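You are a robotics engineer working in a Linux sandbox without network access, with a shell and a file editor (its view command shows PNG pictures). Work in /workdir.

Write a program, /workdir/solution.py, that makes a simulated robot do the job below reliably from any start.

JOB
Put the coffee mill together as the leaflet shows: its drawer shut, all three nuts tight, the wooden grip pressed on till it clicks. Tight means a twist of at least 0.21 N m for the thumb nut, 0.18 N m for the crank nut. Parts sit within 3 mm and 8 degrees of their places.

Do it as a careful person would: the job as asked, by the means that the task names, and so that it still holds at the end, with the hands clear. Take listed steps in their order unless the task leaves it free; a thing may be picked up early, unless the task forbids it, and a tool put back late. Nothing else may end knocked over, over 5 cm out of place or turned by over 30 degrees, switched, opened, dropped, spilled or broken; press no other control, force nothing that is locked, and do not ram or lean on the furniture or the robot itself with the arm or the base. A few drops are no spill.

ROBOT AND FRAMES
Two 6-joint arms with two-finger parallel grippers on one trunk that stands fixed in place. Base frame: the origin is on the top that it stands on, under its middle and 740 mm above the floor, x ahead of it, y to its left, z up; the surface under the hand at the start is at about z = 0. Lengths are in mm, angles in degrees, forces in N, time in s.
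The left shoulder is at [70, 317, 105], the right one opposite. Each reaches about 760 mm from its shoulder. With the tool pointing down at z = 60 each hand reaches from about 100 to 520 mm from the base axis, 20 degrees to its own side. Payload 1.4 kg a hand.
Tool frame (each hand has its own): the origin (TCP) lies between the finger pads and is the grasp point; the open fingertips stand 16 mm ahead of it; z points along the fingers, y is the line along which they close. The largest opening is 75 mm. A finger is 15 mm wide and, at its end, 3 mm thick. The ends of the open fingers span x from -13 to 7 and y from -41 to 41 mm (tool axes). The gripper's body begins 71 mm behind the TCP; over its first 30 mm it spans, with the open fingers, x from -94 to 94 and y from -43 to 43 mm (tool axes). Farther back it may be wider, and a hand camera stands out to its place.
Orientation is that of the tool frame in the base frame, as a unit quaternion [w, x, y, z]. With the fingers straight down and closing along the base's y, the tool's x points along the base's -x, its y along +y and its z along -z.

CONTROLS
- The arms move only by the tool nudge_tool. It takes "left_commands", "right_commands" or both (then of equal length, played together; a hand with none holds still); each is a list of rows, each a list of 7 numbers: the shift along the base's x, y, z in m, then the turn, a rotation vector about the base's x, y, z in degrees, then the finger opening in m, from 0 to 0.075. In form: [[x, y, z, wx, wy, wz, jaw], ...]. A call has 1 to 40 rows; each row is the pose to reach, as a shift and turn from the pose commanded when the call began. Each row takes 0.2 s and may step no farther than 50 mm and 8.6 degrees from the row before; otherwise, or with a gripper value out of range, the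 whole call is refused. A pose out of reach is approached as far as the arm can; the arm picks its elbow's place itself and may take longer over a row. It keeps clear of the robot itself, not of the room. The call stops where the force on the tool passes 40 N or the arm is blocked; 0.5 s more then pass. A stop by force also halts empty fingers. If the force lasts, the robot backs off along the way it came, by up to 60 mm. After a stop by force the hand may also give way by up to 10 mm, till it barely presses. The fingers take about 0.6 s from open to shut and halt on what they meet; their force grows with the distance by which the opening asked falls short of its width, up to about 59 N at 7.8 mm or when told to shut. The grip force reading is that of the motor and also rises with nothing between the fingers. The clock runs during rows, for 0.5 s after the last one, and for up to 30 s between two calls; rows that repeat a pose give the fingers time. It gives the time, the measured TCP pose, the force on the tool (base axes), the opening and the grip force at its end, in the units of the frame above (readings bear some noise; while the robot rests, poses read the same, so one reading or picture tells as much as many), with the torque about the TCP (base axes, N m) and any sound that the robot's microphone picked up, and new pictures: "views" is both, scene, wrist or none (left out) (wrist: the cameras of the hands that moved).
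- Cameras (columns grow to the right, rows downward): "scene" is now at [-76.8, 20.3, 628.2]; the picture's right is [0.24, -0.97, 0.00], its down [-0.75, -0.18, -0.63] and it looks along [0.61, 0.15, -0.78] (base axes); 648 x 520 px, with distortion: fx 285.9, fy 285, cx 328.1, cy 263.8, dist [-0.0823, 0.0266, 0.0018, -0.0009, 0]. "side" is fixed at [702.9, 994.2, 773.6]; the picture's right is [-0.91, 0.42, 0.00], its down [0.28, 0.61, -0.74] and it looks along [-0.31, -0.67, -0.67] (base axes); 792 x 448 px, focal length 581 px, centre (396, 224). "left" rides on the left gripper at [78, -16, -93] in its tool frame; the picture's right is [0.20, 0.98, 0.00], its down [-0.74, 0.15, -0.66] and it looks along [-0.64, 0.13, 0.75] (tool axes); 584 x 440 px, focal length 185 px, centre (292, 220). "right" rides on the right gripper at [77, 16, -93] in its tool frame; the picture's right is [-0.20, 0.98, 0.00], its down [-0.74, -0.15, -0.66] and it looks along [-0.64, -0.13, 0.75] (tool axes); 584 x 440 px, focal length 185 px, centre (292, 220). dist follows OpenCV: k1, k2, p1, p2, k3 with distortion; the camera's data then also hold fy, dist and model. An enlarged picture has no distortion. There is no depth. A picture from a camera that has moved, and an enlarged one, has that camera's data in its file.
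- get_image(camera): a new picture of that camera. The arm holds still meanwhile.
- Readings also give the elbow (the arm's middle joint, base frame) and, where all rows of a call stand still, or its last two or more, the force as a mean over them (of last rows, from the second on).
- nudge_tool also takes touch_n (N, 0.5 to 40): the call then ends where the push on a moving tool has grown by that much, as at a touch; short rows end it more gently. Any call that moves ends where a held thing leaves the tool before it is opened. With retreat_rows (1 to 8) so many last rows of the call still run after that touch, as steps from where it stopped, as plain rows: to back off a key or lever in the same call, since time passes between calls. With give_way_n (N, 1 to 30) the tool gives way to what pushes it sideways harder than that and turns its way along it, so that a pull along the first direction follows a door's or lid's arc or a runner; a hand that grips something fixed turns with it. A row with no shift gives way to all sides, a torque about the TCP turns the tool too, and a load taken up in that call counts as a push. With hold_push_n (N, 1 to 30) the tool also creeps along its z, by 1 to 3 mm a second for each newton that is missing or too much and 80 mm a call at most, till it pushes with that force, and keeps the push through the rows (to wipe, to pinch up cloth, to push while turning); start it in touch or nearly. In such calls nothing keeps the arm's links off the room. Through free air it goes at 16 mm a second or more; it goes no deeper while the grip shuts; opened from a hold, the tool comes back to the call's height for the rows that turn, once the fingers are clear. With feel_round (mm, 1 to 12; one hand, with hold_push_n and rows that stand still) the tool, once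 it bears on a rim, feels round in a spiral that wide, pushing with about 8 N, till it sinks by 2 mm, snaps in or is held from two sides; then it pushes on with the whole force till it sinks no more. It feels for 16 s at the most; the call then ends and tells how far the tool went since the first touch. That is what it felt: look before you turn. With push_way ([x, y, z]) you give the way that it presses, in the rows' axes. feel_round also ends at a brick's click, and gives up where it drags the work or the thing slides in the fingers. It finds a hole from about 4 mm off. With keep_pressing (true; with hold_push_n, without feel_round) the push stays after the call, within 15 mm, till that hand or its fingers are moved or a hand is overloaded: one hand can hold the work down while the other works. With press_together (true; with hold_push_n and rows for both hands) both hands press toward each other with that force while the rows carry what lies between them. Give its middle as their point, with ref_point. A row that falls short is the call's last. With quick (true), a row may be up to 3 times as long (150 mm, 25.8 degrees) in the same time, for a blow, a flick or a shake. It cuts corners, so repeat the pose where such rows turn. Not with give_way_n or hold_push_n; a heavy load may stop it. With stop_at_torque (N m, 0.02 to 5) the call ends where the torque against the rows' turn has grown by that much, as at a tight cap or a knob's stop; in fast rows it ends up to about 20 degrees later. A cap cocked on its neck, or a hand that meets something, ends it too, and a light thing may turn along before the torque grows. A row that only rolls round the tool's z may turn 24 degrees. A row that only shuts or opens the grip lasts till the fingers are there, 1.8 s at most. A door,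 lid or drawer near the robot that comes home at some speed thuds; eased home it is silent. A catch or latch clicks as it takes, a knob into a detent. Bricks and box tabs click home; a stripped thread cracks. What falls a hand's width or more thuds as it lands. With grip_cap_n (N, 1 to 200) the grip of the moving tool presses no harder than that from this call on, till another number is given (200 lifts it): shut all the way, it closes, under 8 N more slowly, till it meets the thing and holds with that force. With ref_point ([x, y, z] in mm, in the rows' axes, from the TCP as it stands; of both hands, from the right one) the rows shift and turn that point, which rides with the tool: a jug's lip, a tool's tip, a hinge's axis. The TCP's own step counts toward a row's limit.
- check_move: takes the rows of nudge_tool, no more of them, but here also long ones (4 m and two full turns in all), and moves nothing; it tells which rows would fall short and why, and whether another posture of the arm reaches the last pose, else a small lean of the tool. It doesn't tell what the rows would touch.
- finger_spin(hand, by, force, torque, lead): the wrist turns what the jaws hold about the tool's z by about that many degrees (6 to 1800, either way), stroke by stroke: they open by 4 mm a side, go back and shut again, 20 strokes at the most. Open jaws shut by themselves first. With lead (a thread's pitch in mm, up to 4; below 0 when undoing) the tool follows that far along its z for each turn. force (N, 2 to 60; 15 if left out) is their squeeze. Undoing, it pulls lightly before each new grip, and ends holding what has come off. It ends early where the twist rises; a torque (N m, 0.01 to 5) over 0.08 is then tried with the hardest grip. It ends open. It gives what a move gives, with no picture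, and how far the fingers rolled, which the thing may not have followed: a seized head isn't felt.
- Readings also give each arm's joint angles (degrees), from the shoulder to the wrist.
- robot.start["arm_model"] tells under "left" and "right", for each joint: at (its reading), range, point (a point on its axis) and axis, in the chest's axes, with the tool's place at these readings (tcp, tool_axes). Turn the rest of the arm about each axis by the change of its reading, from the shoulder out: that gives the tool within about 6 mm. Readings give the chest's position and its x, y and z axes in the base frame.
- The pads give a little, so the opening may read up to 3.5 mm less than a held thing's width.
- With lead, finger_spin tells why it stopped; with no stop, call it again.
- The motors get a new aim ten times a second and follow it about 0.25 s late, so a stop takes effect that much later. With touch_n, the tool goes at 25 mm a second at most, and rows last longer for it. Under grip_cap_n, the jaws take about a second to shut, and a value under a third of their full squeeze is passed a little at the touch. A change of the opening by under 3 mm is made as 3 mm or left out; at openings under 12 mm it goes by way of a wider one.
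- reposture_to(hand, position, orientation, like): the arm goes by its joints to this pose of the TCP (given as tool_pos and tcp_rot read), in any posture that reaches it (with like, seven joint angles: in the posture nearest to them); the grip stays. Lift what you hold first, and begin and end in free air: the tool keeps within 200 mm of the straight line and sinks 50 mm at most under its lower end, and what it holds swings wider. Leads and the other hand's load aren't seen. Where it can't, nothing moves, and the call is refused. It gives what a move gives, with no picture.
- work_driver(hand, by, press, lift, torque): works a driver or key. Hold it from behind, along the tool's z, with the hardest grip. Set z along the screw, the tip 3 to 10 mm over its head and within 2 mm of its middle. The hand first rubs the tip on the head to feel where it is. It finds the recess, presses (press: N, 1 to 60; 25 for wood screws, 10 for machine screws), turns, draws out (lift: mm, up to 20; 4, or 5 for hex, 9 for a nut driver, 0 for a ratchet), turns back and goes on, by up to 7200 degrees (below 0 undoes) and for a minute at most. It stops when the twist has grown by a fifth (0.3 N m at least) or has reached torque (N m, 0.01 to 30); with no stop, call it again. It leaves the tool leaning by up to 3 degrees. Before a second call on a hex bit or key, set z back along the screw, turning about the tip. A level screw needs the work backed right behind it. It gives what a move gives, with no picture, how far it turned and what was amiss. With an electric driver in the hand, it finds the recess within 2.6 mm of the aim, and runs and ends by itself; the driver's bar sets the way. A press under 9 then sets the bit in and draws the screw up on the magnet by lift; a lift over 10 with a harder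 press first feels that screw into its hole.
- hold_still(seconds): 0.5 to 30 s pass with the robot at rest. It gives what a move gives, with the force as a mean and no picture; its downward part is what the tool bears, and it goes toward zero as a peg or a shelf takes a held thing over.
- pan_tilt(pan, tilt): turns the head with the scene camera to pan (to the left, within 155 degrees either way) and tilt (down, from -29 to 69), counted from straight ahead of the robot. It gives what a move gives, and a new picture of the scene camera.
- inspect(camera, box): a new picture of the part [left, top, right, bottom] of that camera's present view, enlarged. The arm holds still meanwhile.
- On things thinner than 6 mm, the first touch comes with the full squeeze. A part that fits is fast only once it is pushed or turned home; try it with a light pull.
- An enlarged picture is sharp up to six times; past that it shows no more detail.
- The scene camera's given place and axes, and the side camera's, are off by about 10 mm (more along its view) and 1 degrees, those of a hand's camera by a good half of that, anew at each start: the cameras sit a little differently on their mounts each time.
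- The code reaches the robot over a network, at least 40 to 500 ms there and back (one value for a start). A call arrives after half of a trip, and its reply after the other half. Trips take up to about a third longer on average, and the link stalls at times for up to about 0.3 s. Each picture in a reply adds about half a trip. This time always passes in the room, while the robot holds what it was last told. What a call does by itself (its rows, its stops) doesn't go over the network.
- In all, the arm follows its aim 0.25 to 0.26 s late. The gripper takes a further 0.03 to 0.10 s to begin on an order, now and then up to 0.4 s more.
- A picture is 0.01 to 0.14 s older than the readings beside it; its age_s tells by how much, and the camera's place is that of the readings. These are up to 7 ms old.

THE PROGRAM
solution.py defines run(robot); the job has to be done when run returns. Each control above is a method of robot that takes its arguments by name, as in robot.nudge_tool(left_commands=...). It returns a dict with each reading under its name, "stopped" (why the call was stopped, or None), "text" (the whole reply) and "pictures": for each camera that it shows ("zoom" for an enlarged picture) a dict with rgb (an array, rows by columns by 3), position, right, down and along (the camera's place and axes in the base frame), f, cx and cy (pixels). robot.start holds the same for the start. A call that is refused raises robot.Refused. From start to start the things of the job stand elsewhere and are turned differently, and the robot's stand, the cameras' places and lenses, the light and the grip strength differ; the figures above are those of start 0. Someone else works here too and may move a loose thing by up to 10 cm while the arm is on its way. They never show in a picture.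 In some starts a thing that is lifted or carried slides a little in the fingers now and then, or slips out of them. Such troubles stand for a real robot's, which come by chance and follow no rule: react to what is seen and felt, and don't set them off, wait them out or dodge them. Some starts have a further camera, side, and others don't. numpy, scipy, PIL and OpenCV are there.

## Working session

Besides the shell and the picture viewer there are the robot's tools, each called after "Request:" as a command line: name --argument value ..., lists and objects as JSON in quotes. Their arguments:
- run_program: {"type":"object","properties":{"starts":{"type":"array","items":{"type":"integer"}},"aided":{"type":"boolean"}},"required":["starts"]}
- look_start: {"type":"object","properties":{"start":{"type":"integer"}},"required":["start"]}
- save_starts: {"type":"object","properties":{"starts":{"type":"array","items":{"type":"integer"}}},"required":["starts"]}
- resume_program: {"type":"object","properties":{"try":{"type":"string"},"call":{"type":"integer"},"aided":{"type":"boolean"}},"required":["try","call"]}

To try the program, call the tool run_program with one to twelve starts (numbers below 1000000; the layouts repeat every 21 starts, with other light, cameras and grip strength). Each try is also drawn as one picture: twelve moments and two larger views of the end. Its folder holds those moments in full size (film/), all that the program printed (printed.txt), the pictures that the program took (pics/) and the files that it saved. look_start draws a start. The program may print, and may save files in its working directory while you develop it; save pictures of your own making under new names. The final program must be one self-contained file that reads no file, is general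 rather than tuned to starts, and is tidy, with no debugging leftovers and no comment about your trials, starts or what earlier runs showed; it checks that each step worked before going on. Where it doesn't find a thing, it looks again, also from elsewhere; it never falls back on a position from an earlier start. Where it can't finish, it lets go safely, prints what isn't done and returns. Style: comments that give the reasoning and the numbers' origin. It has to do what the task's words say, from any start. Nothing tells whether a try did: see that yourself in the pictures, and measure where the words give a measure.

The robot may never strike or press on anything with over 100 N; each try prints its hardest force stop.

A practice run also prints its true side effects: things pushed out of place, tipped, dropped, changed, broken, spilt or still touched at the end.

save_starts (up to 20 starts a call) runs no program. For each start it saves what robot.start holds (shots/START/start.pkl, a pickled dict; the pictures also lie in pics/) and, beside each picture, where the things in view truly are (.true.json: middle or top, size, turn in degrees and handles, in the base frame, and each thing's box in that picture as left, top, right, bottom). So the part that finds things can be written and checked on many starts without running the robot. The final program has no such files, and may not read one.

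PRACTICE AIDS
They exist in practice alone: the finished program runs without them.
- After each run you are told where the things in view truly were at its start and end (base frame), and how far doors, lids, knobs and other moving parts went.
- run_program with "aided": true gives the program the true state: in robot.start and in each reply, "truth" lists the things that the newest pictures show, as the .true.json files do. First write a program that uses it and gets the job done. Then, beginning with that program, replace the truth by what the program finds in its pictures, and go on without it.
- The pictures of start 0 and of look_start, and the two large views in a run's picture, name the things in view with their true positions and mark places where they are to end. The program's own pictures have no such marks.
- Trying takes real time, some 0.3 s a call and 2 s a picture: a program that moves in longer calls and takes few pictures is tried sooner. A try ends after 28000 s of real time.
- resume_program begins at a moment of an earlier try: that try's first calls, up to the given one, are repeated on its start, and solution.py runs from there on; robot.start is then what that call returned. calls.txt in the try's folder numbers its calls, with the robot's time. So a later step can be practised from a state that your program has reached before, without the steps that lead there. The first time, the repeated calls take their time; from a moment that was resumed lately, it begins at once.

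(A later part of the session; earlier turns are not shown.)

```bash
cd /workdir && cat src/f_room.py src/g_rig.py
```

```text
# --------------------------------------------------------------------------------------
# Keeping clear. The arm is a heap of balls (x, y, z, radius); everything else is blocks.
# --------------------------------------------------------------------------------------

def finger_balls():
    balls = []
    for z in (13.9, 10, 5, 0, -6, -13, -21, -30, -40, -50):
        front, back, thick = (np.interp(z, FINGER[:, 0], FINGER[:, k]) for k in (2, 3, 5))
        radius = thick / 2
        count = int((front - back) / max(5, 1.5 * radius)) + 1
        balls += [(x, radius, z, radius) for x in np.linspace(back + 0.7 * radius, front - 0.7 * radius, count)]
    return np.array(balls + [(x, 16, -60, 12) for x in np.linspace(-84, -4, 6)])


FINGER_BALLS = finger_balls()
FINGERS = slice(14, 14 + 2 * len(FINGER_BALLS))         # where they are among a whole arm's balls
# The rack housing and the motor behind it, each with 3 mm to spare.
BODY_BALLS = np.array([(x, y, -74, 15) for x in np.linspace(-79, -9, 5) for y in np.linspace(-34, 34, 5)]
                      + [(-44, 0, z, 34) for z in (-100, -125, -150)] + [(-76, 0, -105, 20)])
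# What is always there: the head's pole, and the arms' columns and foot plates.
POLE = [post(45, 0, 70), post(28, 70, 700)]
FOOT = [post(52, 0, 150), slab(-39, 39, -102, 102, 0, 11)]
# The controller keeps the hand 18.5 mm from these; they are fitted to its answers, within some 4 mm.
GUARDED_POLE, GUARDED_FOOT, GUARDED_SHOULDER = [post(39, 0, 40)], [post(48, 0, 116), slab(-21, 21, -96, 96, 0, 43)], [post(46, 0, 195)]
FIXTURES = [lathe([(52, 0), (52, 20), (28, 70)], "black", False, 12), lathe([(26, z) for z in range(0, 560, 60)], "black", False, 12).at(pose(R=ry(-16)))] + [
    mesh.at(flat(*ARM_FOOT[side][:2])) for side in SIDES
    for mesh in (cuboid(-37, 37, -101, 101, 0, 8, "black"), lathe([(42, 0), (56, 80), (56, 150)], "black", False, 12))]
DICE = np.random.default_rng(0)
SPHERE = np.array([unit(v) for v in itertools.product((-1, 0, 1), repeat=3) if any(v)])


def hand_balls(gap, camera):
    one = FINGER_BALLS + (0, gap / 2, 0, 0)
    stalk = [(*(vec(-16, 0, -110) * (1 - share) + camera * share), 8) for share in np.linspace(0.1, 0.85, 7)]
    return np.vstack([one, one * (1, -1, 1, 1), BODY_BALLS, stalk, [(*(camera + (5, 0, -6)), 19)]])


def link_balls(side, q):
    """Balls of the upper arm, forearm and wrist, with 8 mm to spare; and the tool's pose."""
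    shoulder, elbow, wrist, cross, T = arm_points(side, q)
    knee = elbow + rz(q[0]) @ ry(q[1] + q[2]) @ vec(FOREARM[0], 0, 55)
    steps = np.linspace(0, 1, 5)[:, None]
    # A motor, 62 mm thick, stands out by 102 mm from the back of the wrist.
    motor = cross + np.array([(-52, 0, -5), (-80, 0, -5)]) @ (rz(q[0]) @ ry(q[1:4].sum())).T
    centres = np.vstack([shoulder + (0.2 + 0.8 * steps) * (elbow - shoulder), knee + steps * (wrist - knee), (wrist + cross) / 2, cross, motor])
    return np.c_[centres, [50] * 5 + [42] * 5 + [45, 45, 38, 41]], T


def placed_blocks(blocks, T):
    """Blocks in the base frame: x, y, cosine, sine, half length, half width, rounding, bottom, top."""
    blocks = np.asarray(blocks, float)
    centres = apply(T, np.c_[blocks[:, :2], np.zeros(len(blocks))])
    return np.c_[centres[:, :2], np.tile(T[:2, 0], (len(blocks), 1)), blocks[:, 2:5], blocks[:, 5:] + T[2, 3]]


def gaps_to(blocks, balls):
    """The distance from each ball (rows) to each block (columns); below 0 they overlap."""
    dx, dy = balls[:, :1] - blocks[:, 0], balls[:, 1:2] - blocks[:, 1]
    u = np.abs(dx * blocks[:, 2] + dy * blocks[:, 3]) - blocks[:, 4]
    v = np.abs(dy * blocks[:, 2] - dx * blocks[:, 3]) - blocks[:, 5]
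    aside = np.hypot(np.maximum(u, 0), np.maximum(v, 0)) + np.minimum(np.maximum(u, v), 0) - blocks[:, 6]
    above = np.maximum(blocks[:, 7] - balls[:, 2:3], balls[:, 2:3] - blocks[:, 8])
    return np.hypot(np.maximum(aside, 0), np.maximum(above, 0)) + np.minimum(np.maximum(aside, above), 0) - balls[:, 3:]


def blocks_near(blocks, balls):
    reach = blocks[:, 4:7].sum(1, keepdims=True) + 60
    return ((blocks[:, :2] + reach > balls[:, :2].min(0)) & (blocks[:, :2] - reach < balls[:, :2].max(0))).all(1)


def thinned(balls):
    """All the big balls and every third small one, for speed."""
    return balls[(balls[:, 3] > 17) | (np.arange(len(balls)) % 3 == 0)]


def least_gap(balls, others):
    return float((cdist(balls[:, :3], others[:, :3]) - balls[:, 3:] - others[:, 3]).min())


def balls_of(kind):
    """Balls that fill a part's blocks, for when it is carried."""
    balls = []
    for x, y, a, b, rounding, low, high in kind.blocks:
        half = vec(a + rounding, b + rounding, (high - low) / 2)
        radius = min(half.min(), 12)
        grid = [np.linspace(-h + radius, h - radius, math.ceil((h - radius) / max(radius, 6)) + 1) for h in half]
        for u, v, w in itertools.product(*grid):
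            out = math.hypot(u, v) / max(rounding - radius, 1e-6) if a == b == 0 else 0
            balls.append((x + u / max(out, 1), y + v / max(out, 1), (low + high) / 2 + w, radius))
    return np.array(balls)


def swept(a, b):
    """The most that any point of the arm moves between two sets of joint angles, in mm."""
    return float(np.abs(b - a) @ vec(11, 11, 8, 5, 3.5, 2.2))


class Room:
    """What one arm has to keep clear of, and paths through it."""

    def __init__(self, side, bearings, blocks, other_arm, limits=()):
        self.side, self.bearings, self.camera, self.other_arm = side, bearings, bearings.mount(side)[:3, 3], other_arm
        feet = [flat(*ARM_FOOT[name][:2]) for name in (side, SIDES[side == "left"])]
        own, other = (placed_blocks(FOOT, foot) for foot in feet)
        self.column, self.solids = own[:1], np.vstack([placed_blocks(POLE, np.eye(4)), own[1:], other, *blocks])
        self.robot = np.vstack([self.solids[:len(POLE)], own, other, placed_blocks([post(75, 0, 400)], feet[1])])
        self.guarded = np.vstack([placed_blocks(GUARDED_POLE, np.eye(4)), placed_blocks(GUARDED_FOOT, feet[0]),
                                  placed_blocks(GUARDED_FOOT + GUARDED_SHOULDER, feet[1])])
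        self.limits = np.vstack([np.empty((0, 9)), *limits])        # the wall and the like, which the upper arm can't reach
        self.barred, self._hands = (), {}                           # joint angles that the controller has turned down

    def balls(self, q, gap, load=None):
        """The arm at these true joint angles; `load` is balls in the tool frame."""
        if gap not in self._hands:
            self._hands[gap] = hand_balls(gap, self.camera)
        hand = self._hands[gap] if load is None else np.vstack([self._hands[gap], load])
        links, T = link_balls(self.side, q)
        return np.vstack([links, np.c_[apply(T, hand[:, :3]), hand[:, 3]]])

    def gaps(self, q, balls):
        """The clearance of each ball."""
        links, hand = balls[:FINGERS.start], balls[FINGERS.start:]
        gaps = balls[:, 2] - balls[:, 3]
        # With the wrist over its own column, the controller no longer knows which way to swing.
        own = min(gaps_to(self.column, hand).min() - 3, self.leeway(q, balls) + 4, least_gap(hand[-40:], links[:4]),
                  ((links[[9, 11], :2] - ARM_FOOT[self.side][:2]) @ along(q[0])[:2]).min() - 50)
        # The controller itself keeps the arm off the robot, so a third of the margin does there.
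        gaps[0] = min(gaps[0], 3 * own, gaps_to(self.limits, balls[4:]).min(initial=999), *(swept(q, p) / 4 for p in self.barred))
        if self.other_arm is not None:
            # It wants up to 45 mm between the arms, and the usual margin of 18 then leaves 55.
            gaps[0] = min(gaps[0], 0.4 * (least_gap(thinned(balls), self.other_arm) - 10))
        near = blocks_near(self.solids, balls)
        return np.minimum(gaps, gaps_to(self.solids[near], balls).min(1)) if near.any() else gaps

    def leeway(self, q, balls):
        """How far the hand is from where the controller stops it, up to 30 mm. That goes by the readings."""
        hand = balls[FINGERS.start:FINGERS.stop + len(BODY_BALLS) + 8]
        if gaps_to(self.guarded, hand[::3]).min() > 60:
            return 30.0
        misread = forward(self.side, q - self.bearings.bend(self.side, q)) @ inv(forward(self.side, q))
        gaps = gaps_to(self.guarded, np.c_[apply(misread, hand[:, :3]), hand[:, 3]]).min(1) - 18.5
        return min(gaps[:2 * len(FINGER_BALLS)].min(), gaps.min() + 4, 30.0)        # the body's balls have room to spare

    def crowding(self, balls):
        """By how much the arm comes within 55 mm of the robot, where the controller may refuse to go."""
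        return max(55 - gaps_to(self.robot, balls[5::2]).min(), 0)

    def at_joints(self, q, gap, load=None):
        return float(self.gaps(q, self.balls(q, gap, load)).min())

    def at(self, T, gap, load=None):
        """The clearance at a tool pose; -99 if it is out of reach."""
        q = solve_arm(self.side, T)
        return -99.0 if q is None or (q < JOINT_LOW).any() or (q > JOINT_HIGH).any() else self.at_joints(q, gap, load)

    def free_share(self, a, b, gap, load, margin):
        """How much of the straight run between two sets of joint angles keeps the margin."""
        travel, done, good = swept(a, b), 0.0, 0.0
        while done < travel:
            clear = self.at_joints(a + (b - a) * done / travel, gap, load)
            if clear < margin:
                return good / travel
            good = done
            done += max(6.0, min(clear, 60) - margin / 2)
        return 1.0

    def path(self, a, b, gap, load=None, margin=18):
        """Joint angles to pass through from a to b, or None. Grows a tree from each end till they meet."""
        # The ends may lie close to things, so each first rises to where the margin holds.
        ends = [self.way_out(q, gap, load, margin) for q in (a, b)]
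        margin = min(margin, *(self.at_joints(end[-1], gap, load) - 1 for end in ends))
        if margin < 2:
            return None

        def share(p, q):
            return self.free_share(p, q, gap, load, margin)

        def grow(tree, goal, partly):
            """Gives the new branch, if it gets to the goal."""
            branch = min(tree, key=lambda branch: norm(branch[-1] - goal))
            got = share(branch[-1], goal)
            if got == 1 or partly and got * norm(goal - branch[-1]) > 6:
                tree.append(branch + [goal if got == 1 else branch[-1] + 0.75 * got * (goal - branch[-1])])
                return tree[-1] if got == 1 else None

        trees = [[[end[-1]]] for end in ends]
        way = [ends[0][-1], ends[1][-1]] if share(ends[0][-1], ends[1][-1]) == 1 else None
        for attempt in range(5000):
            if way:
                break
            # Halfway and higher is tried first; later the guesses stray ever farther.
            guess = a + (b - a) * DICE.uniform(-0.1, 1.1, 6) + DICE.normal(0, min(8 + attempt, 40), 6) - vec(0, 20, 5, 15, 0, 0) * DICE.uniform(0, 1.5)
            if attempt > 300 and attempt % 4 < 2:
                # An arm that is hemmed in has to feel its way out from where its tree has got to.
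                guess = trees[attempt % 2][DICE.integers(len(trees[attempt % 2]))][-1] + DICE.normal(0, (8, 12, 12, 15, 20, 25))
            guess = np.clip(guess, JOINT_LOW + vec(0, 0, 15, 0, 0, 0), JOINT_HIGH)
            # The hand never points within 40 degrees of straight up, nor swings round behind the robot.
            if guess[1:4].sum() > 40 and abs(guess[0]) < max(100, abs(a[0]) + 5, abs(b[0]) + 5) and self.at_joints(guess, gap, load) >= margin:
                grown = [grow(tree, guess, attempt > 60) for tree in trees]
                if all(grown):
                    way = grown[0] + grown[1][-2::-1]
        if way is None:
            return None
        short = [way[0]]
        while len(way) > 1:
            way = way[next(k for k in range(len(way) - 1, 0, -1) if k == 1 or share(way[0], way[k]) == 1):]
            short.append(way[0])
        return ends[0][:-1] + (short if load is None else self.kept_low(short, gap, load, margin)) + ends[1][-2::-1]

    def kept_low(self, way, gap, load, margin):
        """A thing is best carried low and over bare table: if it slips from under 70 mm it stays where it
        falls, and from higher up it bounces and rolls off. Bends a path that way, one point at a time."""
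        def marked(q):
            T = forward(self.side, q)
            x, y, z = apply(T, load[:, :3].mean(0))
            return q, T, 1 + z / 80 + 2 * np.clip(1 - gaps_to(self.solids, np.array([(x, y, 15, 0)])).min() / 80, 0, 1)

        def cost(*marks):
            """Each stretch counts by the time that it takes."""
            return sum(norm(vec(*apart(A, B)) / (40, 7.5)) * (r + s) for (_, A, r), (_, B, s) in itertools.pairwise(marks))

        marks = [marked(a + (b - a) * share) for a, b in itertools.pairwise(way)
                 for share in np.linspace(0, 1, math.ceil(swept(a, b) / 130), endpoint=False)] + [marked(way[-1])]
        for k in list(range(1, len(marks) - 1)) * 100:
            before, now, after = marks[k - 1:k + 2]
            smooth = now[0] + ((before[0] + after[0]) / 2 - now[0]) * DICE.uniform(0, 0.8, 6)
            q = solve_arm(self.side, shifted(forward(self.side, smooth), DICE.normal((0, 0, -8), 14)))
            if q is None or (q < JOINT_LOW + 3).any() or (q > JOINT_HIGH - 3).any() or cost(before, marked(q), after) >= cost(before, now, after):
                continue
            # The hand cuts corners by some 10 mm, so these points keep that much more clear.
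            if self.at_joints(q, gap, load) > 30 and all(self.free_share(p, q, gap, load, margin) == 1 for p in (before[0], after[0])):
                marks[k] = marked(q)
        return [mark[0] for mark in marks]

    def way_out(self, q, gap, load, margin):
        """Short steps from q, to ever more clearance, till the margin holds."""
        way, clear = [q], self.at_joints(q, gap, load)
        while clear < margin + 2 and len(way) < 16:
            T = forward(self.side, way[-1])
            inward = unit((ARM_FOOT[self.side] - T[:3, 3]) * (1, 1, 0))
            directions = [unit(d) for d in (Z, -T[:3, 2], Z + inward, inward, Z - inward, Z + T[:3, 1], Z - T[:3, 1], inward - Z / 4)]
            # Fingers that straddle something gain nothing till they are past it.
            for count in range(1, 7):
                gaps = [self.at(shifted(T, 8 * count * d), gap, load) for d in directions]
                if max(gaps, default=-99) > clear + 0.3:
                    break
                directions = [d for d, kept in zip(directions, gaps) if kept > clear - 0.7]
            else:
                break
            way += [solve_arm(self.side, shifted(T, 8 * (k + 1) * directions[np.argmax(gaps)])) for k in range(count)]
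            clear = max(gaps)
        return way


# --------------------------------------------------------------------------------------
# The robot. Callers give and get true poses; the calibration turns them into readings.
# --------------------------------------------------------------------------------------

class Trouble(Exception):
    """A step didn't work as planned."""


class Barred(Trouble):
    """The controller wouldn't go where a plan leads; nothing has been tried yet."""


class Arm:
    def __init__(self, side, rig):
        self.side, self.rig = side, rig
        self.q = self.read = self.aim = None                   # read joints and pose, commanded pose
        self.gap = self.buckled = None                         # read opening; whether the elbow is bent the wrong way
        self.jaw = 75.0                                        # commanded opening
        self.held = self.hold = self.grasp = None              # the thing, its pose in the tool frame, how it was taken
        self.barred = []                                       # joint angles at which the controller stopped a travel

    def take(self, reply):
        w, *xyz = reply[self.side + "_tcp_rot"]
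        R = Rotation.from_quat([*xyz, w]).as_matrix()
        joints = joints_from_reading(self.side, reply[self.side + "_joint angles"])
        by_joints, self.buckled = forward(self.side, joints), joints[2] < FOREARM_BEND - 3
        # Both readings of the orientation are rounded, so their mean is better than either.
        self.read = pose(reply[self.side + "_tool_pos"], between(pose(R=R), by_joints, 0.5)[:3, :3])
        q = solve_arm(self.side, self.read)
        self.q, self.gap = joints if q is None else q, reply[self.side + "_finger_gap"]
        if self.aim is None:
            self.aim = self.read

    @property
    def T(self):
        return self.rig.bearings.tool(self.side, self.q)

    @property
    def other(self):
        return self.rig.arms[SIDES[self.side == "left"]]

    @property
    def true_q(self):
        return self.q + self.rig.bearings.bend(self.side, self.q)

    @property
    def aimed(self):
        """The true pose that the present command stands for."""
        q = solve_arm(self.side, self.aim)
        return self.rig.bearings.tool(self.side, self.q if q is None else q)

    def command_for(self, T):
        q = solve_arm(self.side, T)
        q = None if q is None else self.rig.bearings.reading_for(self.side, q)
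        if q is None or q[2] < FOREARM_BEND + 7:
            raise Trouble("a pose is out of reach")
        return forward(self.side, q)

    def rows(self, aims, jaws):
        return {self.side + "_commands": [[float(v) for v in (*(A[:3, 3] - self.aim[:3, 3]) / 1000, *rotvec(A @ inv(self.aim)), np.clip(jaw, 0, 75) / 1000)]
                                          for A, jaw in zip(aims, jaws)]}

    def may_reach(self, T, jaw):
        """The straight way there may well be barred while the pose isn't; but not just before it."""
        text = self.rig.robot.check_move(**self.rows([self.command_for(T)], [jaw]))["text"]
        short = re.search(r"would meet[^;]*; short by ([\d.]+)", text)
        return "no clear posture" not in text and not (short and float(short[1]) < 15)

    def play(self, aims, jaws=None, pressing=False, **options):
        """Send commanded poses as rows, with an opening for each. Only a stop on torque is no trouble."""
        jaws = np.broadcast_to(self.jaw if jaws is None else jaws, len(aims))
        for first in range(0, len(aims), 40):
            part = slice(first, first + 40)
            try:
                reply = self.rig.take(self.rig.robot.nudge_tool(**self.rows(aims[part], jaws[part]), **options))
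            except self.rig.robot.Refused as refusal:
                raise Trouble(f"a move was refused: {refusal}") from refusal
            self.aim, self.jaw = aims[part][-1], float(jaws[part][-1])
            distance, angle = apart(self.aim, self.read)
            if reply["stopped"] or distance > 70 or "out of reach" in reply["text"] and (angle > 20 or not pressing and distance > 15):
                self.aim = self.read
                if "stop_at_torque" in options and re.search("torque|twist", reply["stopped"] or ""):
                    break
                raise Trouble(reply["stopped"] or ("the arm would meet the robot" if "would meet" in reply["text"] else "the arm couldn't follow"))
        return reply

    def glide(self, aims, pace=1.0, jaw=None, rest=0):
        """Run through commanded poses, easing in and out. At pace 1 a row is 40 mm or 7.5 degrees."""
        aims = [self.aim] + list(aims)
        marks = np.cumsum([0] + [max(d / 40, a / 7.5, 1e-6) for d, a in map(apart, aims, aims[1:])]) / pace
        rows = []
        for start, end in itertools.pairwise(np.linspace(0, marks[-1], math.ceil(marks[-1] / 33) + 1)):
            count = math.ceil(end - start + min(2.0, 1.5 * (end - start)))
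            speeds = np.minimum(1, np.minimum(np.arange(count) + 1, count - np.arange(count)) / 3)
            for mark in start + (end - start) * np.cumsum(speeds) / speeds.sum():
                k = min(max(np.searchsorted(marks, mark), 1), len(aims) - 1)
                rows.append(between(aims[k - 1], aims[k], (mark - marks[k - 1]) / (marks[k] - marks[k - 1])))
        # Fingers that have just let go may still straddle something, so they narrow only 200 mm on, or at the end.
        rows, jaw = rows + rows[-1:] * rest, self.jaw if jaw is None else jaw
        jaws = [max(jaw, self.jaw) if k < min(6, len(rows) - 1) else jaw for k in range(len(rows))]
        if self.q[2] < FOREARM_BEND + 18:
            # From a straight arm the controller may bend the elbow either way, which shows after some 10 mm.
            count = next((k for k, q in enumerate(solve_arm(self.side, T) for T in rows) if q is not None and q[2] > FOREARM_BEND + 22), 0)
            if count:
                self.play(rows[:count], jaws[:count])
                rows, jaws = rows[count:], jaws[count:]
        self.unbuckle()
        return self.play(rows, jaws)

    def unbuckle(self):
        if self.buckled:
            *xyz, w = Rotation.from_matrix(self.read[:3, :3]).as_quat()
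            self.rig.take(self.rig.robot.reposture_to(hand=self.side, position=self.read[:3, 3].tolist(), orientation=[float(v) for v in (w, *xyz)],
                                                      like=reading_from_joints(self.side, self.q)))
            self.aim = self.read

    def line(self, *poses, speed=100, rest=0):
        """Straight lines through true poses, at up to `speed` mm/s."""
        return self.glide([self.command_for(T) for T in poses], speed / 200, rest=rest)

    def follow(self, path, pace=1.0, jaw=None, rest=0):
        """Along a path of true joint angles. Where the controller won't go on, the arm backs up the way it came."""
        dense = [a + (b - a) * share for a, b in itertools.pairwise(path)
                 for share in np.linspace(0, 1, math.ceil(np.abs(b - a).max() / 4) + 2)[1:]]
        aims = [forward(self.side, self.rig.bearings.reading_for(self.side, q)) for q in dense]
        try:
            return self.glide(aims, pace, jaw, rest)
        except Trouble as trouble:
            if "meet the robot" in str(trouble):
                k = int(np.argmin([swept(q, self.true_q) for q in dense]))
                self.barred = self.barred[-3:] + dense[k + 1:k + 2]
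                if k:
                    self.glide(aims[max(k - 8, 0):k][::-1], pace)
            raise

    def trim(self, share=1.0):
        """Rows are relative, so a load's droop is made good by counting from where the hand is."""
        self.aim = between(self.aim, self.read, share)

    def grip(self, jaw, **options):
        return self.play([self.aim] * 2, jaw, **options)


class Rig:
    def __init__(self, robot):
        self.robot = robot
        self.arms = {side: Arm(side, self) for side in SIDES}
        self.take(robot.start)
        self.lenses = dict(robot.start["pictures"])
        self.bearings = Bearings({side: inv(self.arms[side].read) @ camera_pose(self.lenses[side]) for side in SIDES})

    def take(self, reply):
        for arm in self.arms.values():
            if arm.side + "_tool_pos" in reply:
                arm.take(reply)
        return reply

    def turn_head(self, pan, tilt):
        reply = self.take(self.robot.pan_tilt(pan=float(pan), tilt=float(np.clip(tilt, -29, 69))))
        self.lenses["scene"] = reply["pictures"]["scene"]

    def given(self, name):
        return camera_pose(self.lenses["scene"]) if name == "scene" else self.arms[name].q.copy()

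    def box_around(self, name, points):
        """The box of that camera's picture that holds these points, of the picture's own shape."""
        lens = self.lenses[name]
        size = vec(*lens["rgb"].shape[1::-1])
        if points is None:
            return [0, 0, *size]
        local = apply(inv(self.bearings.camera(name, self.given(name))), points)
        rays = np.clip(local[:, :2] / np.maximum(local[:, 2:], 10), -1.7, 1.7)
        k1, k2 = lens.get("dist", (0, 0))[:2]
        squares = (rays ** 2).sum(1, keepdims=True)
        at = rays * (1 + k1 * squares + k2 * squares ** 2) * lens["f"] + (lens["cx"], lens["cy"])
        low, high = np.clip(at.min(0), 0, size), np.clip(at.max(0), 0, size)
        half = size / 2 * np.clip(((high - low) / size).max(), 1 / 6, 1)      # sharp up to six times
        middle = np.clip((low + high) / 2, half, size - half)
        return [*(middle - half), *(middle + half)]

    def look(self, name, points=None, around=0.0):
        """A picture, enlarged to show these points with `around` mm to spare."""
        if points is not None:
            points = np.atleast_2d(points)
            points = (points[::len(points) // 200 + 1, None] + around * np.vstack([np.eye(3), -np.eye(3)])).reshape(-1, 3)
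        box = [float(v) for v in self.box_around(name, points)]
        picture = self.robot.inspect(camera=name, box=box)["pictures"]["zoom"]
        given = camera_pose(picture) if name == "scene" else self.given(name)
        view = View(picture, self.bearings.camera(name, given))
        view.name, view.given = name, given
        if name != "scene":
            view.hiders = [finger_mesh(self.arms[name].gap).at(inv(self.bearings.mount(name)))]
        return view

    def renew(self, view):
        """Bring a view's camera pose up to date with the calibration."""
        view.camera = self.bearings.camera(view.name, view.given)
        return view
```

```bash
cd /workdir && sed -n 1,135p src/k_plan.py
```

```text
# --------------------------------------------------------------------------------------
# Planning: which arm, which grasp, from which side; and what has to make way first.
# --------------------------------------------------------------------------------------

class Way:
    """One way to do something. `goal` is the pose of the thing to which the grasp applies;
    `balls` is the room that the arm needs, and `blockers` are the loose things in it. The tool's
    pose at the work is `tool`; the `tight` poses lie so near the robot that they may be barred,
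    and if the way is `cramped` they likely are."""

    def __init__(self, side, grasp, goal, score, balls, blockers, tool=None, tight=(), leeway=30.0):
        self.side, self.grasp, self.goal, self.tool, self.tight = side, grasp, goal, tool, list(tight)
        self.score, self.balls, self.blockers, self.leeway, self.cramped = score, balls, blockers, leeway, leeway < 3
        self.extra = self.helper = self.turn = None


def ranked(ways):
    return sorted(filter(None, ways), key=lambda way: -way.score)


def best(ways):
    return next(iter(ranked(ways)), None)


class Judge:
    """Rates runs of tool poses. Fixed things rule a run out; loose ones only cost, since they can be moved.
    `mill` stands for the case and its parts, when the question is about another place or stage."""

    def __init__(self, bench, skip=(), mill=None):
        things = [thing for thing in bench.things if thing not in skip and not thing.holder]
        fixed = [thing.blocks() for thing in things if not thing.loose and (mill is None or thing.seat is None and thing.kind is not CASE)]
        self.rooms = {side: Room(side, bench.bearings, fixed + (mill or []), None, bench.surroundings()) for side in SIDES}
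        loose = [(thing, block) for thing in things if thing.loose for block in thing.blocks()]
        self.shunned = bench.shunned
        self.owners, self.blocks = [thing for thing, _ in loose], np.reshape([block for _, block in loose], (-1, 9))

    def in_the_way(self, balls):
        """The loose things within 5 mm of these balls, and the clearance of the rest."""
        near = np.nonzero(blocks_near(self.blocks, balls))[0]
        gaps = gaps_to(self.blocks[near], balls).min(0)
        return list(dict.fromkeys(self.owners[k] for k in near[gaps < 5])), gaps[gaps >= 5].min(initial=99)

    def rate(self, side, grasp, goal, poses, gap=None, load=None, margin=2):
        """The way through these poses, or None. A load counts at the first of them."""
        joints = []
        for T in poses:
            q = solve_arm(side, T)
            if q is None or (q < JOINT_LOW + 1).any() or (q > JOINT_HIGH - 1).any():
                return None
            joints.append(q)
        cost = grasp.cost + sum(cost for name, P, cost in self.shunned if name == side and any(
            norm(P[:3, 3] - T[:3, 3]) < 25 and apart(P, T)[1] < 10 for T in poses))
        if cost == math.inf:
            return None
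        room, swept, clear = self.rooms[side], [], 12.0
        for q in joints:
            swept.append(room.balls(q, grasp.opening if gap is None else gap, None if swept else load))
            gaps = room.gaps(q, swept[-1])
            # The fingers have to come close; only the rest of the arm earns by its clearance.
            clear = min(clear, gaps[:FINGERS.start].min(), gaps[FINGERS.stop:].min())
            if clear < margin or gaps[FINGERS].min() < -0.5:
                return None
        crowding, leeway = [room.crowding(balls) for balls in swept], min(map(room.leeway, joints, swept))
        swept, joints = np.vstack(swept), np.array(joints)
        blockers, rest = self.in_the_way(swept)
        spare = min((joints - JOINT_LOW).min(), (JOINT_HIGH - joints).min(), 20)
        cost += 0.15 * max(crowding) + 1.5 * max(10 - leeway, 0) + 20 * len(blockers)
        score = min(clear, rest) + 0.4 * spare - 0.03 * np.abs(joints[0, 4:]).sum() - cost
        return Way(side, grasp, goal, score, swept, blockers, poses[0], itertools.compress(poses, crowding), leeway)

    def picks(self, kind, T, side, grasp):
        """The ways to take a thing at T with this arm and grasp, best first."""
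        if norm(T[:2, 3] - ARM_FOOT[side][:2]) > 860:
            return []
        ways = []
        for turn in likes(kind, T):
            tool = T @ turn @ grasp.tool
            poses = [tool, backed_off(tool, 40)] + [shifted(tool, 40 * Z)] * (kind is SPINDLE)
            ways.append(self.rate(side, grasp, T @ turn, poses))
        return ranked(ways)

    def holds(self, kind, T, grasps):
        """The best way for each arm and each of these grasps."""
        return ranked(way for side in SIDES for grasp in grasps for way in self.picks(kind, T, side, grasp)[:1])


def moving_grasps(thing):
    """The grasps with which a thing can be put elsewhere."""
    return righting_grasps(thing.kind, thing.kind.stance(thing.T)) if thing.toppled else GRASPS[thing.kind] + SHIFTS.get(thing.kind, [])


def longest_arc(ways):
    """The longest unbroken run among ways that go once round, 10 degrees apart; 120 degrees are enough."""
    runs = [list(itertools.takewhile(bool, (ways + ways)[k:k + 13])) for k in range(len(ways))]
    return max(runs, key=lambda run: (len(run), sum(way.score for way in run)))


class Planner(Survey):
    def fitting_ways(self, kind, C, seats=None, crank=0.0):
        """For each arm and grasp, the best way to put a part on."""
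        fitting, judge = FITTINGS[kind], Judge(self, mill=mill_blocks(C, kind, crank))
        seats = seats or [seat_of(kind, crank) @ turn for turn in likes(kind)]
        heights = [fitting.hover - fitting.seat, fitting.gates[-1] - fitting.seat, fitting.release - fitting.seat]
        return ranked(best(judge.rate(side, grasp, seat, [shifted(C @ seat @ grasp.tool, h * Z) for h in heights], grasp.width + 10) for seat in seats)
                      for side in SIDES for grasp in GRASPS[kind])

    def facings(self, kind, C, side, grasp, judge, stud=0.0):
        """The ways to hold a nut, from all sides in the order in which it is turned."""
        fitting = FITTINGS[kind]
        seats = [seat_of(kind, stud=stud) @ flat(0, 0, -turn) for turn in range(0, 360, 10)]
        return [judge.rate(side, grasp, seat, [shifted(C @ seat @ grasp.tool, h * Z) for h in (0, fitting.release - fitting.seat + 4)], grasp.width + 10)
                for seat in seats]

    def stroke_way(self, kind, C, judge, arc):
        """The way to put a nut on in the middle of an arc and to turn it through that; `extra` is its span."""
        if len(arc) < 5:
            return None
        span, grasp, fitting = 10 * (len(arc) - 1), arc[0].grasp, FITTINGS[kind]
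        goal = arc[0].goal @ flat(0, 0, -span / 2)
        way = judge.rate(arc[0].side, grasp, goal, [shifted(C @ goal @ grasp.tool, (fitting.hover - fitting.seat) * Z)], grasp.width + 10)
        if way:
            way.extra, way.score = span, np.mean([each.score for each in arc]) + span / 6
            way.tool, way.tight = arc[len(arc) // 2].tool, way.tight + arc[0].tight + arc[-1].tight
            way.balls = np.vstack([way.balls] + [each.balls for each in arc[::2]])
            way.blockers = judge.in_the_way(way.balls)[0]
        return way

    def thumb_nut_ways(self, C, stud):
        judge = Judge(self, mill=mill_blocks(C, THUMB_NUT))
        return ranked(self.stroke_way(THUMB_NUT, C, judge, longest_arc(self.facings(THUMB_NUT, C, side, grasp, judge, stud)))
                      for side in SIDES for grasp in GRASPS[THUMB_NUT])

    def crank_grasp_ways(self, C, crank, grasps, before):
```

```bash
cd /workdir && cat src/h_bench.py
```

```text
# --------------------------------------------------------------------------------------
# The bench: where the things are, and looking at them with the hand cameras.
# --------------------------------------------------------------------------------------

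class Thing:
    """A part. It lies loose on the table, is held by an arm, or sits in the case."""

    def __init__(self, kind, T, bench):
        self.kind, self.bench, self.lying = kind, bench, T
        self.seat = self.holder = None          # its pose in the case's frame; the arm that holds it
        self.turned = 0.0                       # how far a nut has been screwed on
        self.doubt = 5.0                        # how far off its place on the table may be
        self.faint = False                      # whether it was made out only poorly, or in part
        self.unsure = False                     # whether it is being looked for elsewhere, too
        self.tumbled = False                    # whether it may have come to rest in any of its stances

    def placed(self, x=None):
        """Its pose under a state of the calibration."""
        bearings = self.bench.bearings
        if self.holder:
            return bearings.tool(self.holder.side, self.holder.q, x) @ self.holder.hold
        if self.kind is CASE and self in self.bench.things:
            return bearings.case(x)
        return self.lying if self.seat is None else bearings.case(x) @ self.seat

    T = property(placed)

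    @property
    def middle(self):
        return apply(self.T, self.kind.middle)

    @property
    def loose(self):
        """Whether it may be picked up and put aside."""
        return self.seat is None and not self.holder and not self.in_block and self.kind not in (CASE, BLOCK, LEAFLET)

    @property
    def in_block(self):
        return self.kind is SPINDLE and self.seat is None and not self.holder and tilt_of(self.lying) < 20

    @property
    def slides(self):
        """Whether it would stay where it is pushed, and not roll on."""
        return self.loose and not on_its_side(self.lying)

    @property
    def toppled(self):
        return self.loose and self.kind.stance(self.lying) > 0

    def blocks(self):
        if tilt_of(self.T) < 20:
            return placed_blocks(self.kind.blocks, flat(*self.T[:2, 3], yaw_of(self.T), self.T[2, 3]))
        # Tipped over, it takes up the box that holds it.
        frame = flat(*self.middle[:2], heading(self.T[:3, 2]))
        points = apply(inv(frame) @ self.T, self.kind.mesh.points)
        return placed_blocks([slab(*np.c_[points.min(0), points.max(0)].ravel())], frame)


def on_its_side(T):
    return bool(abs(T[2, 2]) < 0.7)


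def rocking(kind, T):
    """On its side, the hopper rolls till a lug meets the table, and the spindle may show any face."""
    return spread(0, (0, 0, 10 * (kind in (HOPPER, SPINDLE) and on_its_side(T))), T)


def levelled(kind, T, rough):
    """A fitted pose, turned about its middle till it lies as the rough one does."""
    about, axis = apply(rough, kind.middle), 2 * on_its_side(rough)
    turn = heading(T[:3, axis]) - heading(rough[:3, axis]) if kind.period or axis else 0
    return shifted(turned(rough, turn * Z, about), apply(T, kind.middle) - about)


def set_like(kind, T, rough):
    """A pose, levelled and put as low as the rough one."""
    T = levelled(kind, T, rough)
    return shifted(T, (rough - T)[2, 3] * Z)


def on_the_table(view, kind, T, rough):
    """A fitted pose, levelled and moved along the line of sight till it is as low as the rough one."""
    eye, middle = view.camera[:3, 3], apply(T, kind.middle)
    return shifted(levelled(kind, T, rough), (middle - eye) * (apply(rough, kind.middle) - middle)[2] / (middle - eye)[2])


class Bench(Rig):
    def __init__(self, robot):
        super().__init__(robot)
        self.things = []
        self.table_tints = {name: table_tint(View(picture)) for name, picture in self.lenses.items()}
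        self.shunned = []                   # (side, tool pose, cost) of ways that were barred or went wrong
        self.front_evidence = 0.0           # how much better the case has fitted than its mirror image

    def surroundings(self):
        """Blocks to keep out of, besides the things."""
        return []

    def the(self, kind):
        return next(thing for thing in self.things if thing.kind is kind)

    def arm_balls(self, side, q, gap):
        """A whole arm, more coarsely."""
        links, T = link_balls(side, q)
        hand = hand_balls(gap, self.bearings.mount(side)[:3, 3])[::-3]
        return np.vstack([links, np.c_[apply(T, hand[:, :3]), hand[:, 3] + 5]])

    def room(self, arm, skip=(), extra=()):
        other = arm.other
        blocks = [thing.blocks() for thing in self.things if thing not in skip and thing is not arm.held]
        room = Room(arm.side, self.bearings, blocks + list(extra), self.arm_balls(other.side, other.true_q, other.gap), self.surroundings())
        room.barred = arm.barred
        return room

    def travel(self, arm, T, jaw=None, pace=1.0):
        """Go to a pose by a path that keeps clear of everything."""
        load = None
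        if arm.held:
            load = balls_of(arm.held.kind)
            load[:, :3] = apply(arm.hold, load[:, :3])
        goal = solve_arm(arm.side, T)
        path = None if goal is None else self.room(arm).path(arm.true_q, goal, arm.gap if jaw is None else max(arm.gap, jaw), load)
        if path is None:
            raise Trouble("there is no free path")
        arm.follow(path, pace, jaw, rest=1)

    def others_than(self, *things, near=None):
        """The meshes that may hide something near a point."""
        return [(other.kind.mesh, other.T) for other in self.things
                if other not in things and norm((other.middle - near)[:2]) < 140 + other.kind.radius]

    def look(self, name, points=None, around=0.0):
        return self.blank_arms(super().look(name, points, around))

    def look_at(self, thing, name, around):
        return self.look(name, apply(thing.T, thing.kind.mesh.points), max(around, thing.kind.margin))

    def blank_arms(self, view):
        for side, arm in self.arms.items():
            links, T = link_balls(side, arm.true_q)
            hand = hand_balls(arm.gap, self.bearings.mount(side)[:3, 3])
            hand[:, :3] = apply(T, hand[:, :3])
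            for balls in (links[:5], links[4:6], links[5:10]) + (() if side == view.name else (links[9:], hand[:-8], hand[-8:])):
                fill(view.blind, view, (balls[:, None, :3] + balls[:, 3:, None] * SPHERE).reshape(-1, 3), grow=4)
        return view

    def colours(self, view, without=(), fixtures=FIXTURES):
        """A view's colours, with the robot and the known things covered."""
        colours = Colours(view, self.table_tints[view.name])
        for mesh in view.hiders:
            fill(colours.covered, view, apply(view.camera, mesh.points), mesh.faces, 1.5)
        for mesh in fixtures:
            fill(colours.covered, view, mesh.points, grow=5)
        for thing in self.things:
            if thing not in without:
                self.cover(colours, thing)
        return colours

    @staticmethod
    def cover(colours, thing):
        mesh = thing.kind.mesh
        if thing.kind is LEAFLET:
            fill(colours.covered, colours.view, apply(thing.T, np.vstack([mesh.points, [(-210, 195, 0), (210, 195, 0)]])), grow=8)
        else:
            fill(colours.covered, colours.view, apply(thing.T, mesh.points), mesh.faces, 3.5)

    def spare(self, name, thing):
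        """Millimetres to leave around a thing so that it is surely in an enlarged picture."""
        doubt = self.bearings.doubt(Viewpoint(name, self.given(name), self.bearings), thing.placed, thing.middle)
        return 4 + 3 * math.sqrt(np.trace(doubt[:3, :3]) / 3)

    def sight_case(self, name, least=0.45, parts=()):
        """Learn from a picture of the case, taken as one with these of its parts. Gives the fit, or None."""
        case = self.the(CASE)
        view = self.look_at(case, name, self.spare(name, case))
        others = self.others_than(case, *parts, near=case.middle)
        mesh = join([CASE.mesh] + [part.kind.mesh.at(part.seat) for part in parts]) if parts else CASE.mesh
        fit = self.bearings.learn(view, mesh, self.bearings.case, others, least=least)
        if fit and self.front_evidence < 0.5 and not any(thing.seat is not None for thing in self.things):
            # Only the plinth, the label and the drawer's opening tell its front from its back.
            both = [refine([view], CASE.mesh, fit.T @ flat(0, 0, turn), spread(0.5, 0.2), case.middle, others) for turn in (0, 180)]
            self.front_evidence += both[0].cover - both[1].cover
            if self.front_evidence < 0:
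                self.bearings.x[Bearings.PLACE[2]] += 180
                self.front_evidence *= -1
        return fit

    def sight_fingers(self, arm):
        """Learn the camera's mount from a picture of the fingers."""
        tips = [(x, y * (arm.gap / 2 + 8), z) for x, z in ((0, 15), (0, -35), (-35, -30)) for y in (-1, 1)]
        view = self.look(arm.side, apply(arm.T, tips), 14)
        view.hiders = []
        return self.bearings.learn(view, finger_mesh(arm.gap), lambda x: self.bearings.tool(arm.side, view.given, x),
                                   noise=spread(0.5, 0.3), least=0.6)

    def sight_loose(self, thing, name):
        """Fit a thing on the table about where it is thought to be. Gives the view and the fit, or None.
        Only a hand's camera gets near enough to tell a nut that is upside down."""
        kind, T, any_stance = thing.kind, thing.T, thing.tumbled and name != "scene"
        view = self.look_at(thing, name, self.spare(name, thing) + 2.5 * thing.doubt)
        colours, others = self.colours(view, [thing], ()), self.others_than(thing, near=thing.middle)
        blurred = self.bearings.doubt(view, thing.placed, thing.middle)

        def fitted(guess, prior):
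            # Far from the case, a hand may be up to 5 mm higher or lower than the calibration has it.
            fits = [locate(view, kind.mesh, guess, prior + rocking(kind, guess) + spread((0, 0, up), (up / 8, up / 8, 0)), apply(guess, kind.middle),
                           others, (0, -8, 8) if on_its_side(guess) else (0,), 4, restarts=6) for up in ((0.3,) if name == "scene" else (0.8, 4))]
            return fits[-1] if fits[-1].cover > fits[0].cover + 0.06 or fits[0].strain > 4 else fits[0]

        def guesses():
            yield T, blurred + spread((thing.doubt, thing.doubt, 0), (0.2, 0.2, 1.5 * thing.doubt))
            # Failing that, its colours show where to begin.
            for blob in colours.blobs()[:4] if thing.loose else ():
                if colours.area(kind.paint, blob) > 0.15 * kind.paint_area:
                    for stance in kind.stances if any_stance else [kind.stances[kind.stance(T)]]:
                        for _, guess in colours.guess(kind, stance, blob)[:2]:
                            yield guess, blurred / 4 + spread((2, 2, 1), (0.2, 0.2, 6))

        found = []
        for guess, prior in guesses():
            fit = fitted(guess, prior)
            # Standing up, the spindle is too thin to show a colour.
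            agreement = 1 if thing.in_block else colours.agreement(kind.mesh, fit.T)[0][0]
            if fit.cover > 0.4 and fit.strain < 6 and agreement > 0.3:
                found.append((fit.cover + agreement + 0.03 * (guess is T), guess, fit))
                if not any_stance:
                    break
        if not found:
            return None
        _, thing.lying, fit = max(found, key=lambda option: option[0])
        return view, fit

    def sight_seated(self, thing, name, shift, turn):
        """Fit a part that is on the mill, allowing it so much play. Gives the fit, or None."""
        kind = thing.kind
        view = self.look_at(thing, name, 8 + 2.5 * np.max(shift))
        pivot = thing.T[:3, 3]
        prior = self.bearings.doubt(view, thing.placed, pivot) + spread(shift, turn, self.bearings.case()) + spread(0.7, 0.2)
        fit = locate(view, kind.mesh, thing.T, prior, pivot, self.others_than(thing, near=thing.middle), tries=4, restarts=6)
        return fit if fit.cover > 0.4 and fit.count > 40 and fit.strain < 5 else None

    def sight_spindle(self, name):
        """The spindle leans by up to 5 degrees, most of all under the crank. Gives its top as the
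        rings and the hub around it show it, or None."""
        stack = [thing for thing in self.things if thing.kind in (SPINDLE, GRIND_RING, LOCK_RING, CRANK) and thing.seat is not None]
        C = self.bearings.case()
        mesh = join([SPINDLE_END] + [(CRANK_HUB if thing.kind is CRANK else thing.kind.mesh).at(pose((0, 0, FITTINGS[thing.kind].seat)))
                                     for thing in stack if thing.kind is not SPINDLE])
        view, foot = self.look(name, apply(C, mesh.points), 25), apply(C, (0, 0, SPINDLE_FOOT))
        prior = self.bearings.doubt(view, self.bearings.case, foot) + spread(1.2, (1.2, 1.2, 0))
        fit = locate(view, mesh, C, prior, foot, self.others_than(*stack, near=foot), tries=4, restarts=8)
        return apply(fit.T, (0, 0, SPINDLE_TOP)) if fit.cover > 0.4 and fit.strain < 5 else None

    def sight_held(self, arm, slip=1.0, tilt=3.0):
        """Measure how the thing sits in the fingers. The pads fix its sideways place, but it
        may have slid on them or turned about the line on which they close."""
        thing = arm.held
        view = self.look_at(thing, arm.side, 4 + 4 * slip)
        prior = spread((0.15 * slip, 0.6, 1.5 * slip), (1.0, tilt * slip, 1.5), rz(heading(arm.T[:3, 1]) - 90))
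        fit = locate(view, thing.kind.mesh, thing.T, prior, apply(arm.T, (0, 0, 8)), self.others_than(thing, near=thing.middle),
                     tries=3, restarts=6)
        if fit.cover < 0.4:
            return None
        arm.hold = inv(arm.T) @ fit.T
        return fit

    def sight_tilt(self, arm):
        """A hand's own camera hardly tells whether a thin rod tilts toward it, so another one is asked."""
        thing, pivot, closing = arm.held, apply(arm.T, (0, 0, 8)), arm.T[:3, 1]
        for name in ("scene", arm.other.side):
            view = self.look_at(thing, name, 12)
            prior = self.bearings.doubt(view, thing.placed, pivot) + spread(1.0, (0.3, 3, 0.3), rz(heading(closing) - 90))
            fit = locate(view, thing.kind.mesh, thing.T, prior, pivot, self.others_than(thing, near=thing.middle), tries=4, restarts=4)
            if fit.cover > 0.5 and closing @ fit.covariance[3:, 3:] @ closing < 1:
                arm.hold = inv(arm.T) @ turned(thing.T, closing * (fit.step[3:] @ closing), pivot)
                self.sight_held(arm, tilt=0.3)
                return fit
        return None
```

```bash
cd /workdir && grep -n "HOOKS" -A14 src/j_grasps.py | head -90; grep -n "FITTINGS = " -B14 -A20 src/j_grasps.py
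```

```text
102:HOOKS = {kind: [((0, 0, kind.height), 4.8)] for kind in (WASHER, CONE, COVER, GRIND_RING, LOCK_RING)}
103:HOOKS.update({BURR: [((0, 0, BURR.height), 13.9)], CRANK: [((0, 0, 13.6), 4)], HOPPER: [((x, 0, 5.2), 4.9) for x in (-STUD_OUT, STUD_OUT)],
104-              DRAWER: [((0, y, 35.4), 20) for y in (24, 48, 72)]})
105-
106-
107-def askew_grasps(kind):
108-    """A last resort for putting a part elsewhere: each grasp, turned a little about its pads in every
109-    way. The lower finger is lifted off the table, and the higher one must still bear on the part."""
110-    stance, grasps = kind.stances[0], []
111-    for grasp, tilt, lean, turn in itertools.product(GRASPS[kind] + SHIFTS.get(kind, []), (0, -6, 6, -12, 12), (0, -6, 6), (0, 7)):
112-        T = stance @ grasp.tool
113-        T = turned(T, tilt * np.cross(T[:3, 1], Z) + lean * T[:3, 1] + turn * Z, apply(T, FINGER_TIP))
114-        lowest, slope = apply(T, TIP_CORNERS * (1, 0, 1))[:, 2].min(), abs(T[2, 1])
115-        lift = max(1.2 + slope * (grasp.width / 2 + 8) - lowest, 0)
116-        if lowest + lift + slope * grasp.width / 2 < apply(stance, kind.mesh.points)[:, 2].max() - 3:
117-            grasps.append(Grasp(grasp.width, inv(stance) @ shifted(T, lift * Z), grasp.cost + (abs(tilt) + abs(lean)) / 6, grasp.width + 10))
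177-class Fitting:
178-    """How a part goes on; all heights are those of its bottom. It ends at `seat`, may catch at the
179-    `gates` unless it is within `capture` mm, and is let go at `release`. Where its turn matters,
180-    a miss is also answered with the `twists`."""
181-
182-    def __init__(self, seat, gates, capture, release=None, twists=(0,), hover=None):
183-        self.seat, self.gates, self.capture, self.twists = seat, gates, capture, twists
184-        self.release = seat if release is None else release
185-        self.hover = gates[0] + 12 if hover is None else hover
186-
187-
188-SPINDLE_TOP, SQUARE_END = SPINDLE_FOOT + SPINDLE_LENGTH, SPINDLE_FOOT + SQUARE_TOP
189-DRAWER_SEAT = pose((0, -54.9, 14))
190-# The first three rings slide the last of their way, since the hand can't follow them down the spindle.
191:FITTINGS = {BURR: Fitting(HEX_FLOOR, [CASE_TOP], 1.3, twists=(0, 0, 3, -3)),
192-            SPINDLE: Fitting(SPINDLE_FOOT, [HEX_FLOOR], 1.3, hover=114),
193-            WASHER: Fitting(85, [SPINDLE_TOP, SQUARE_END], 3, 140),
194-            CONE: Fitting(93, [SPINDLE_TOP, SQUARE_END], 3, 140),
195-            SLEEVE: Fitting(115, [SPINDLE_TOP, SQUARE_END], 3, 162),
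196-            HOPPER: Fitting(CASE_TOP, [STUD_TOP], 1.6, twists=(0, 0, 1.5, -1.5, 0, 3, -3), hover=SPINDLE_TOP + 8),
197-            THUMB_NUT: Fitting(94.6, [STUD_TOP], 1.5, 102.3),
198-            COVER: Fitting(142, [SPINDLE_TOP, SQUARE_END, 147.3], 2.5),
199-            GRIND_RING: Fitting(158, [SPINDLE_TOP, SQUARE_END], 3, 159.5),
200-            LOCK_RING: Fitting(170, [SPINDLE_TOP, SQUARE_END], 3, 171.5),
201-            CRANK: Fitting(178, [SPINDLE_TOP, SQUARE_END], 1.2, twists=(0, 0, 14, -14, 30, -30)),
202-            CRANK_NUT: Fitting(191.4, [SPINDLE_TOP], 1.5, 198),
203-            GRIP: Fitting(188, [206], 1.4, 194)}
204-
205-
206-def seat_of(kind, crank=0.0, stud=0.0):
207-    """A part's place in the case's frame, when the crank points that way."""
208-    if kind is DRAWER:
209-        return DRAWER_SEAT
210-    T = flat(stud, 0, crank if kind in (CRANK, GRIP) else 0, FITTINGS[kind].seat)
211-    return T @ pose((CRANK_THROW, 0, 0)) if kind is GRIP else T
```

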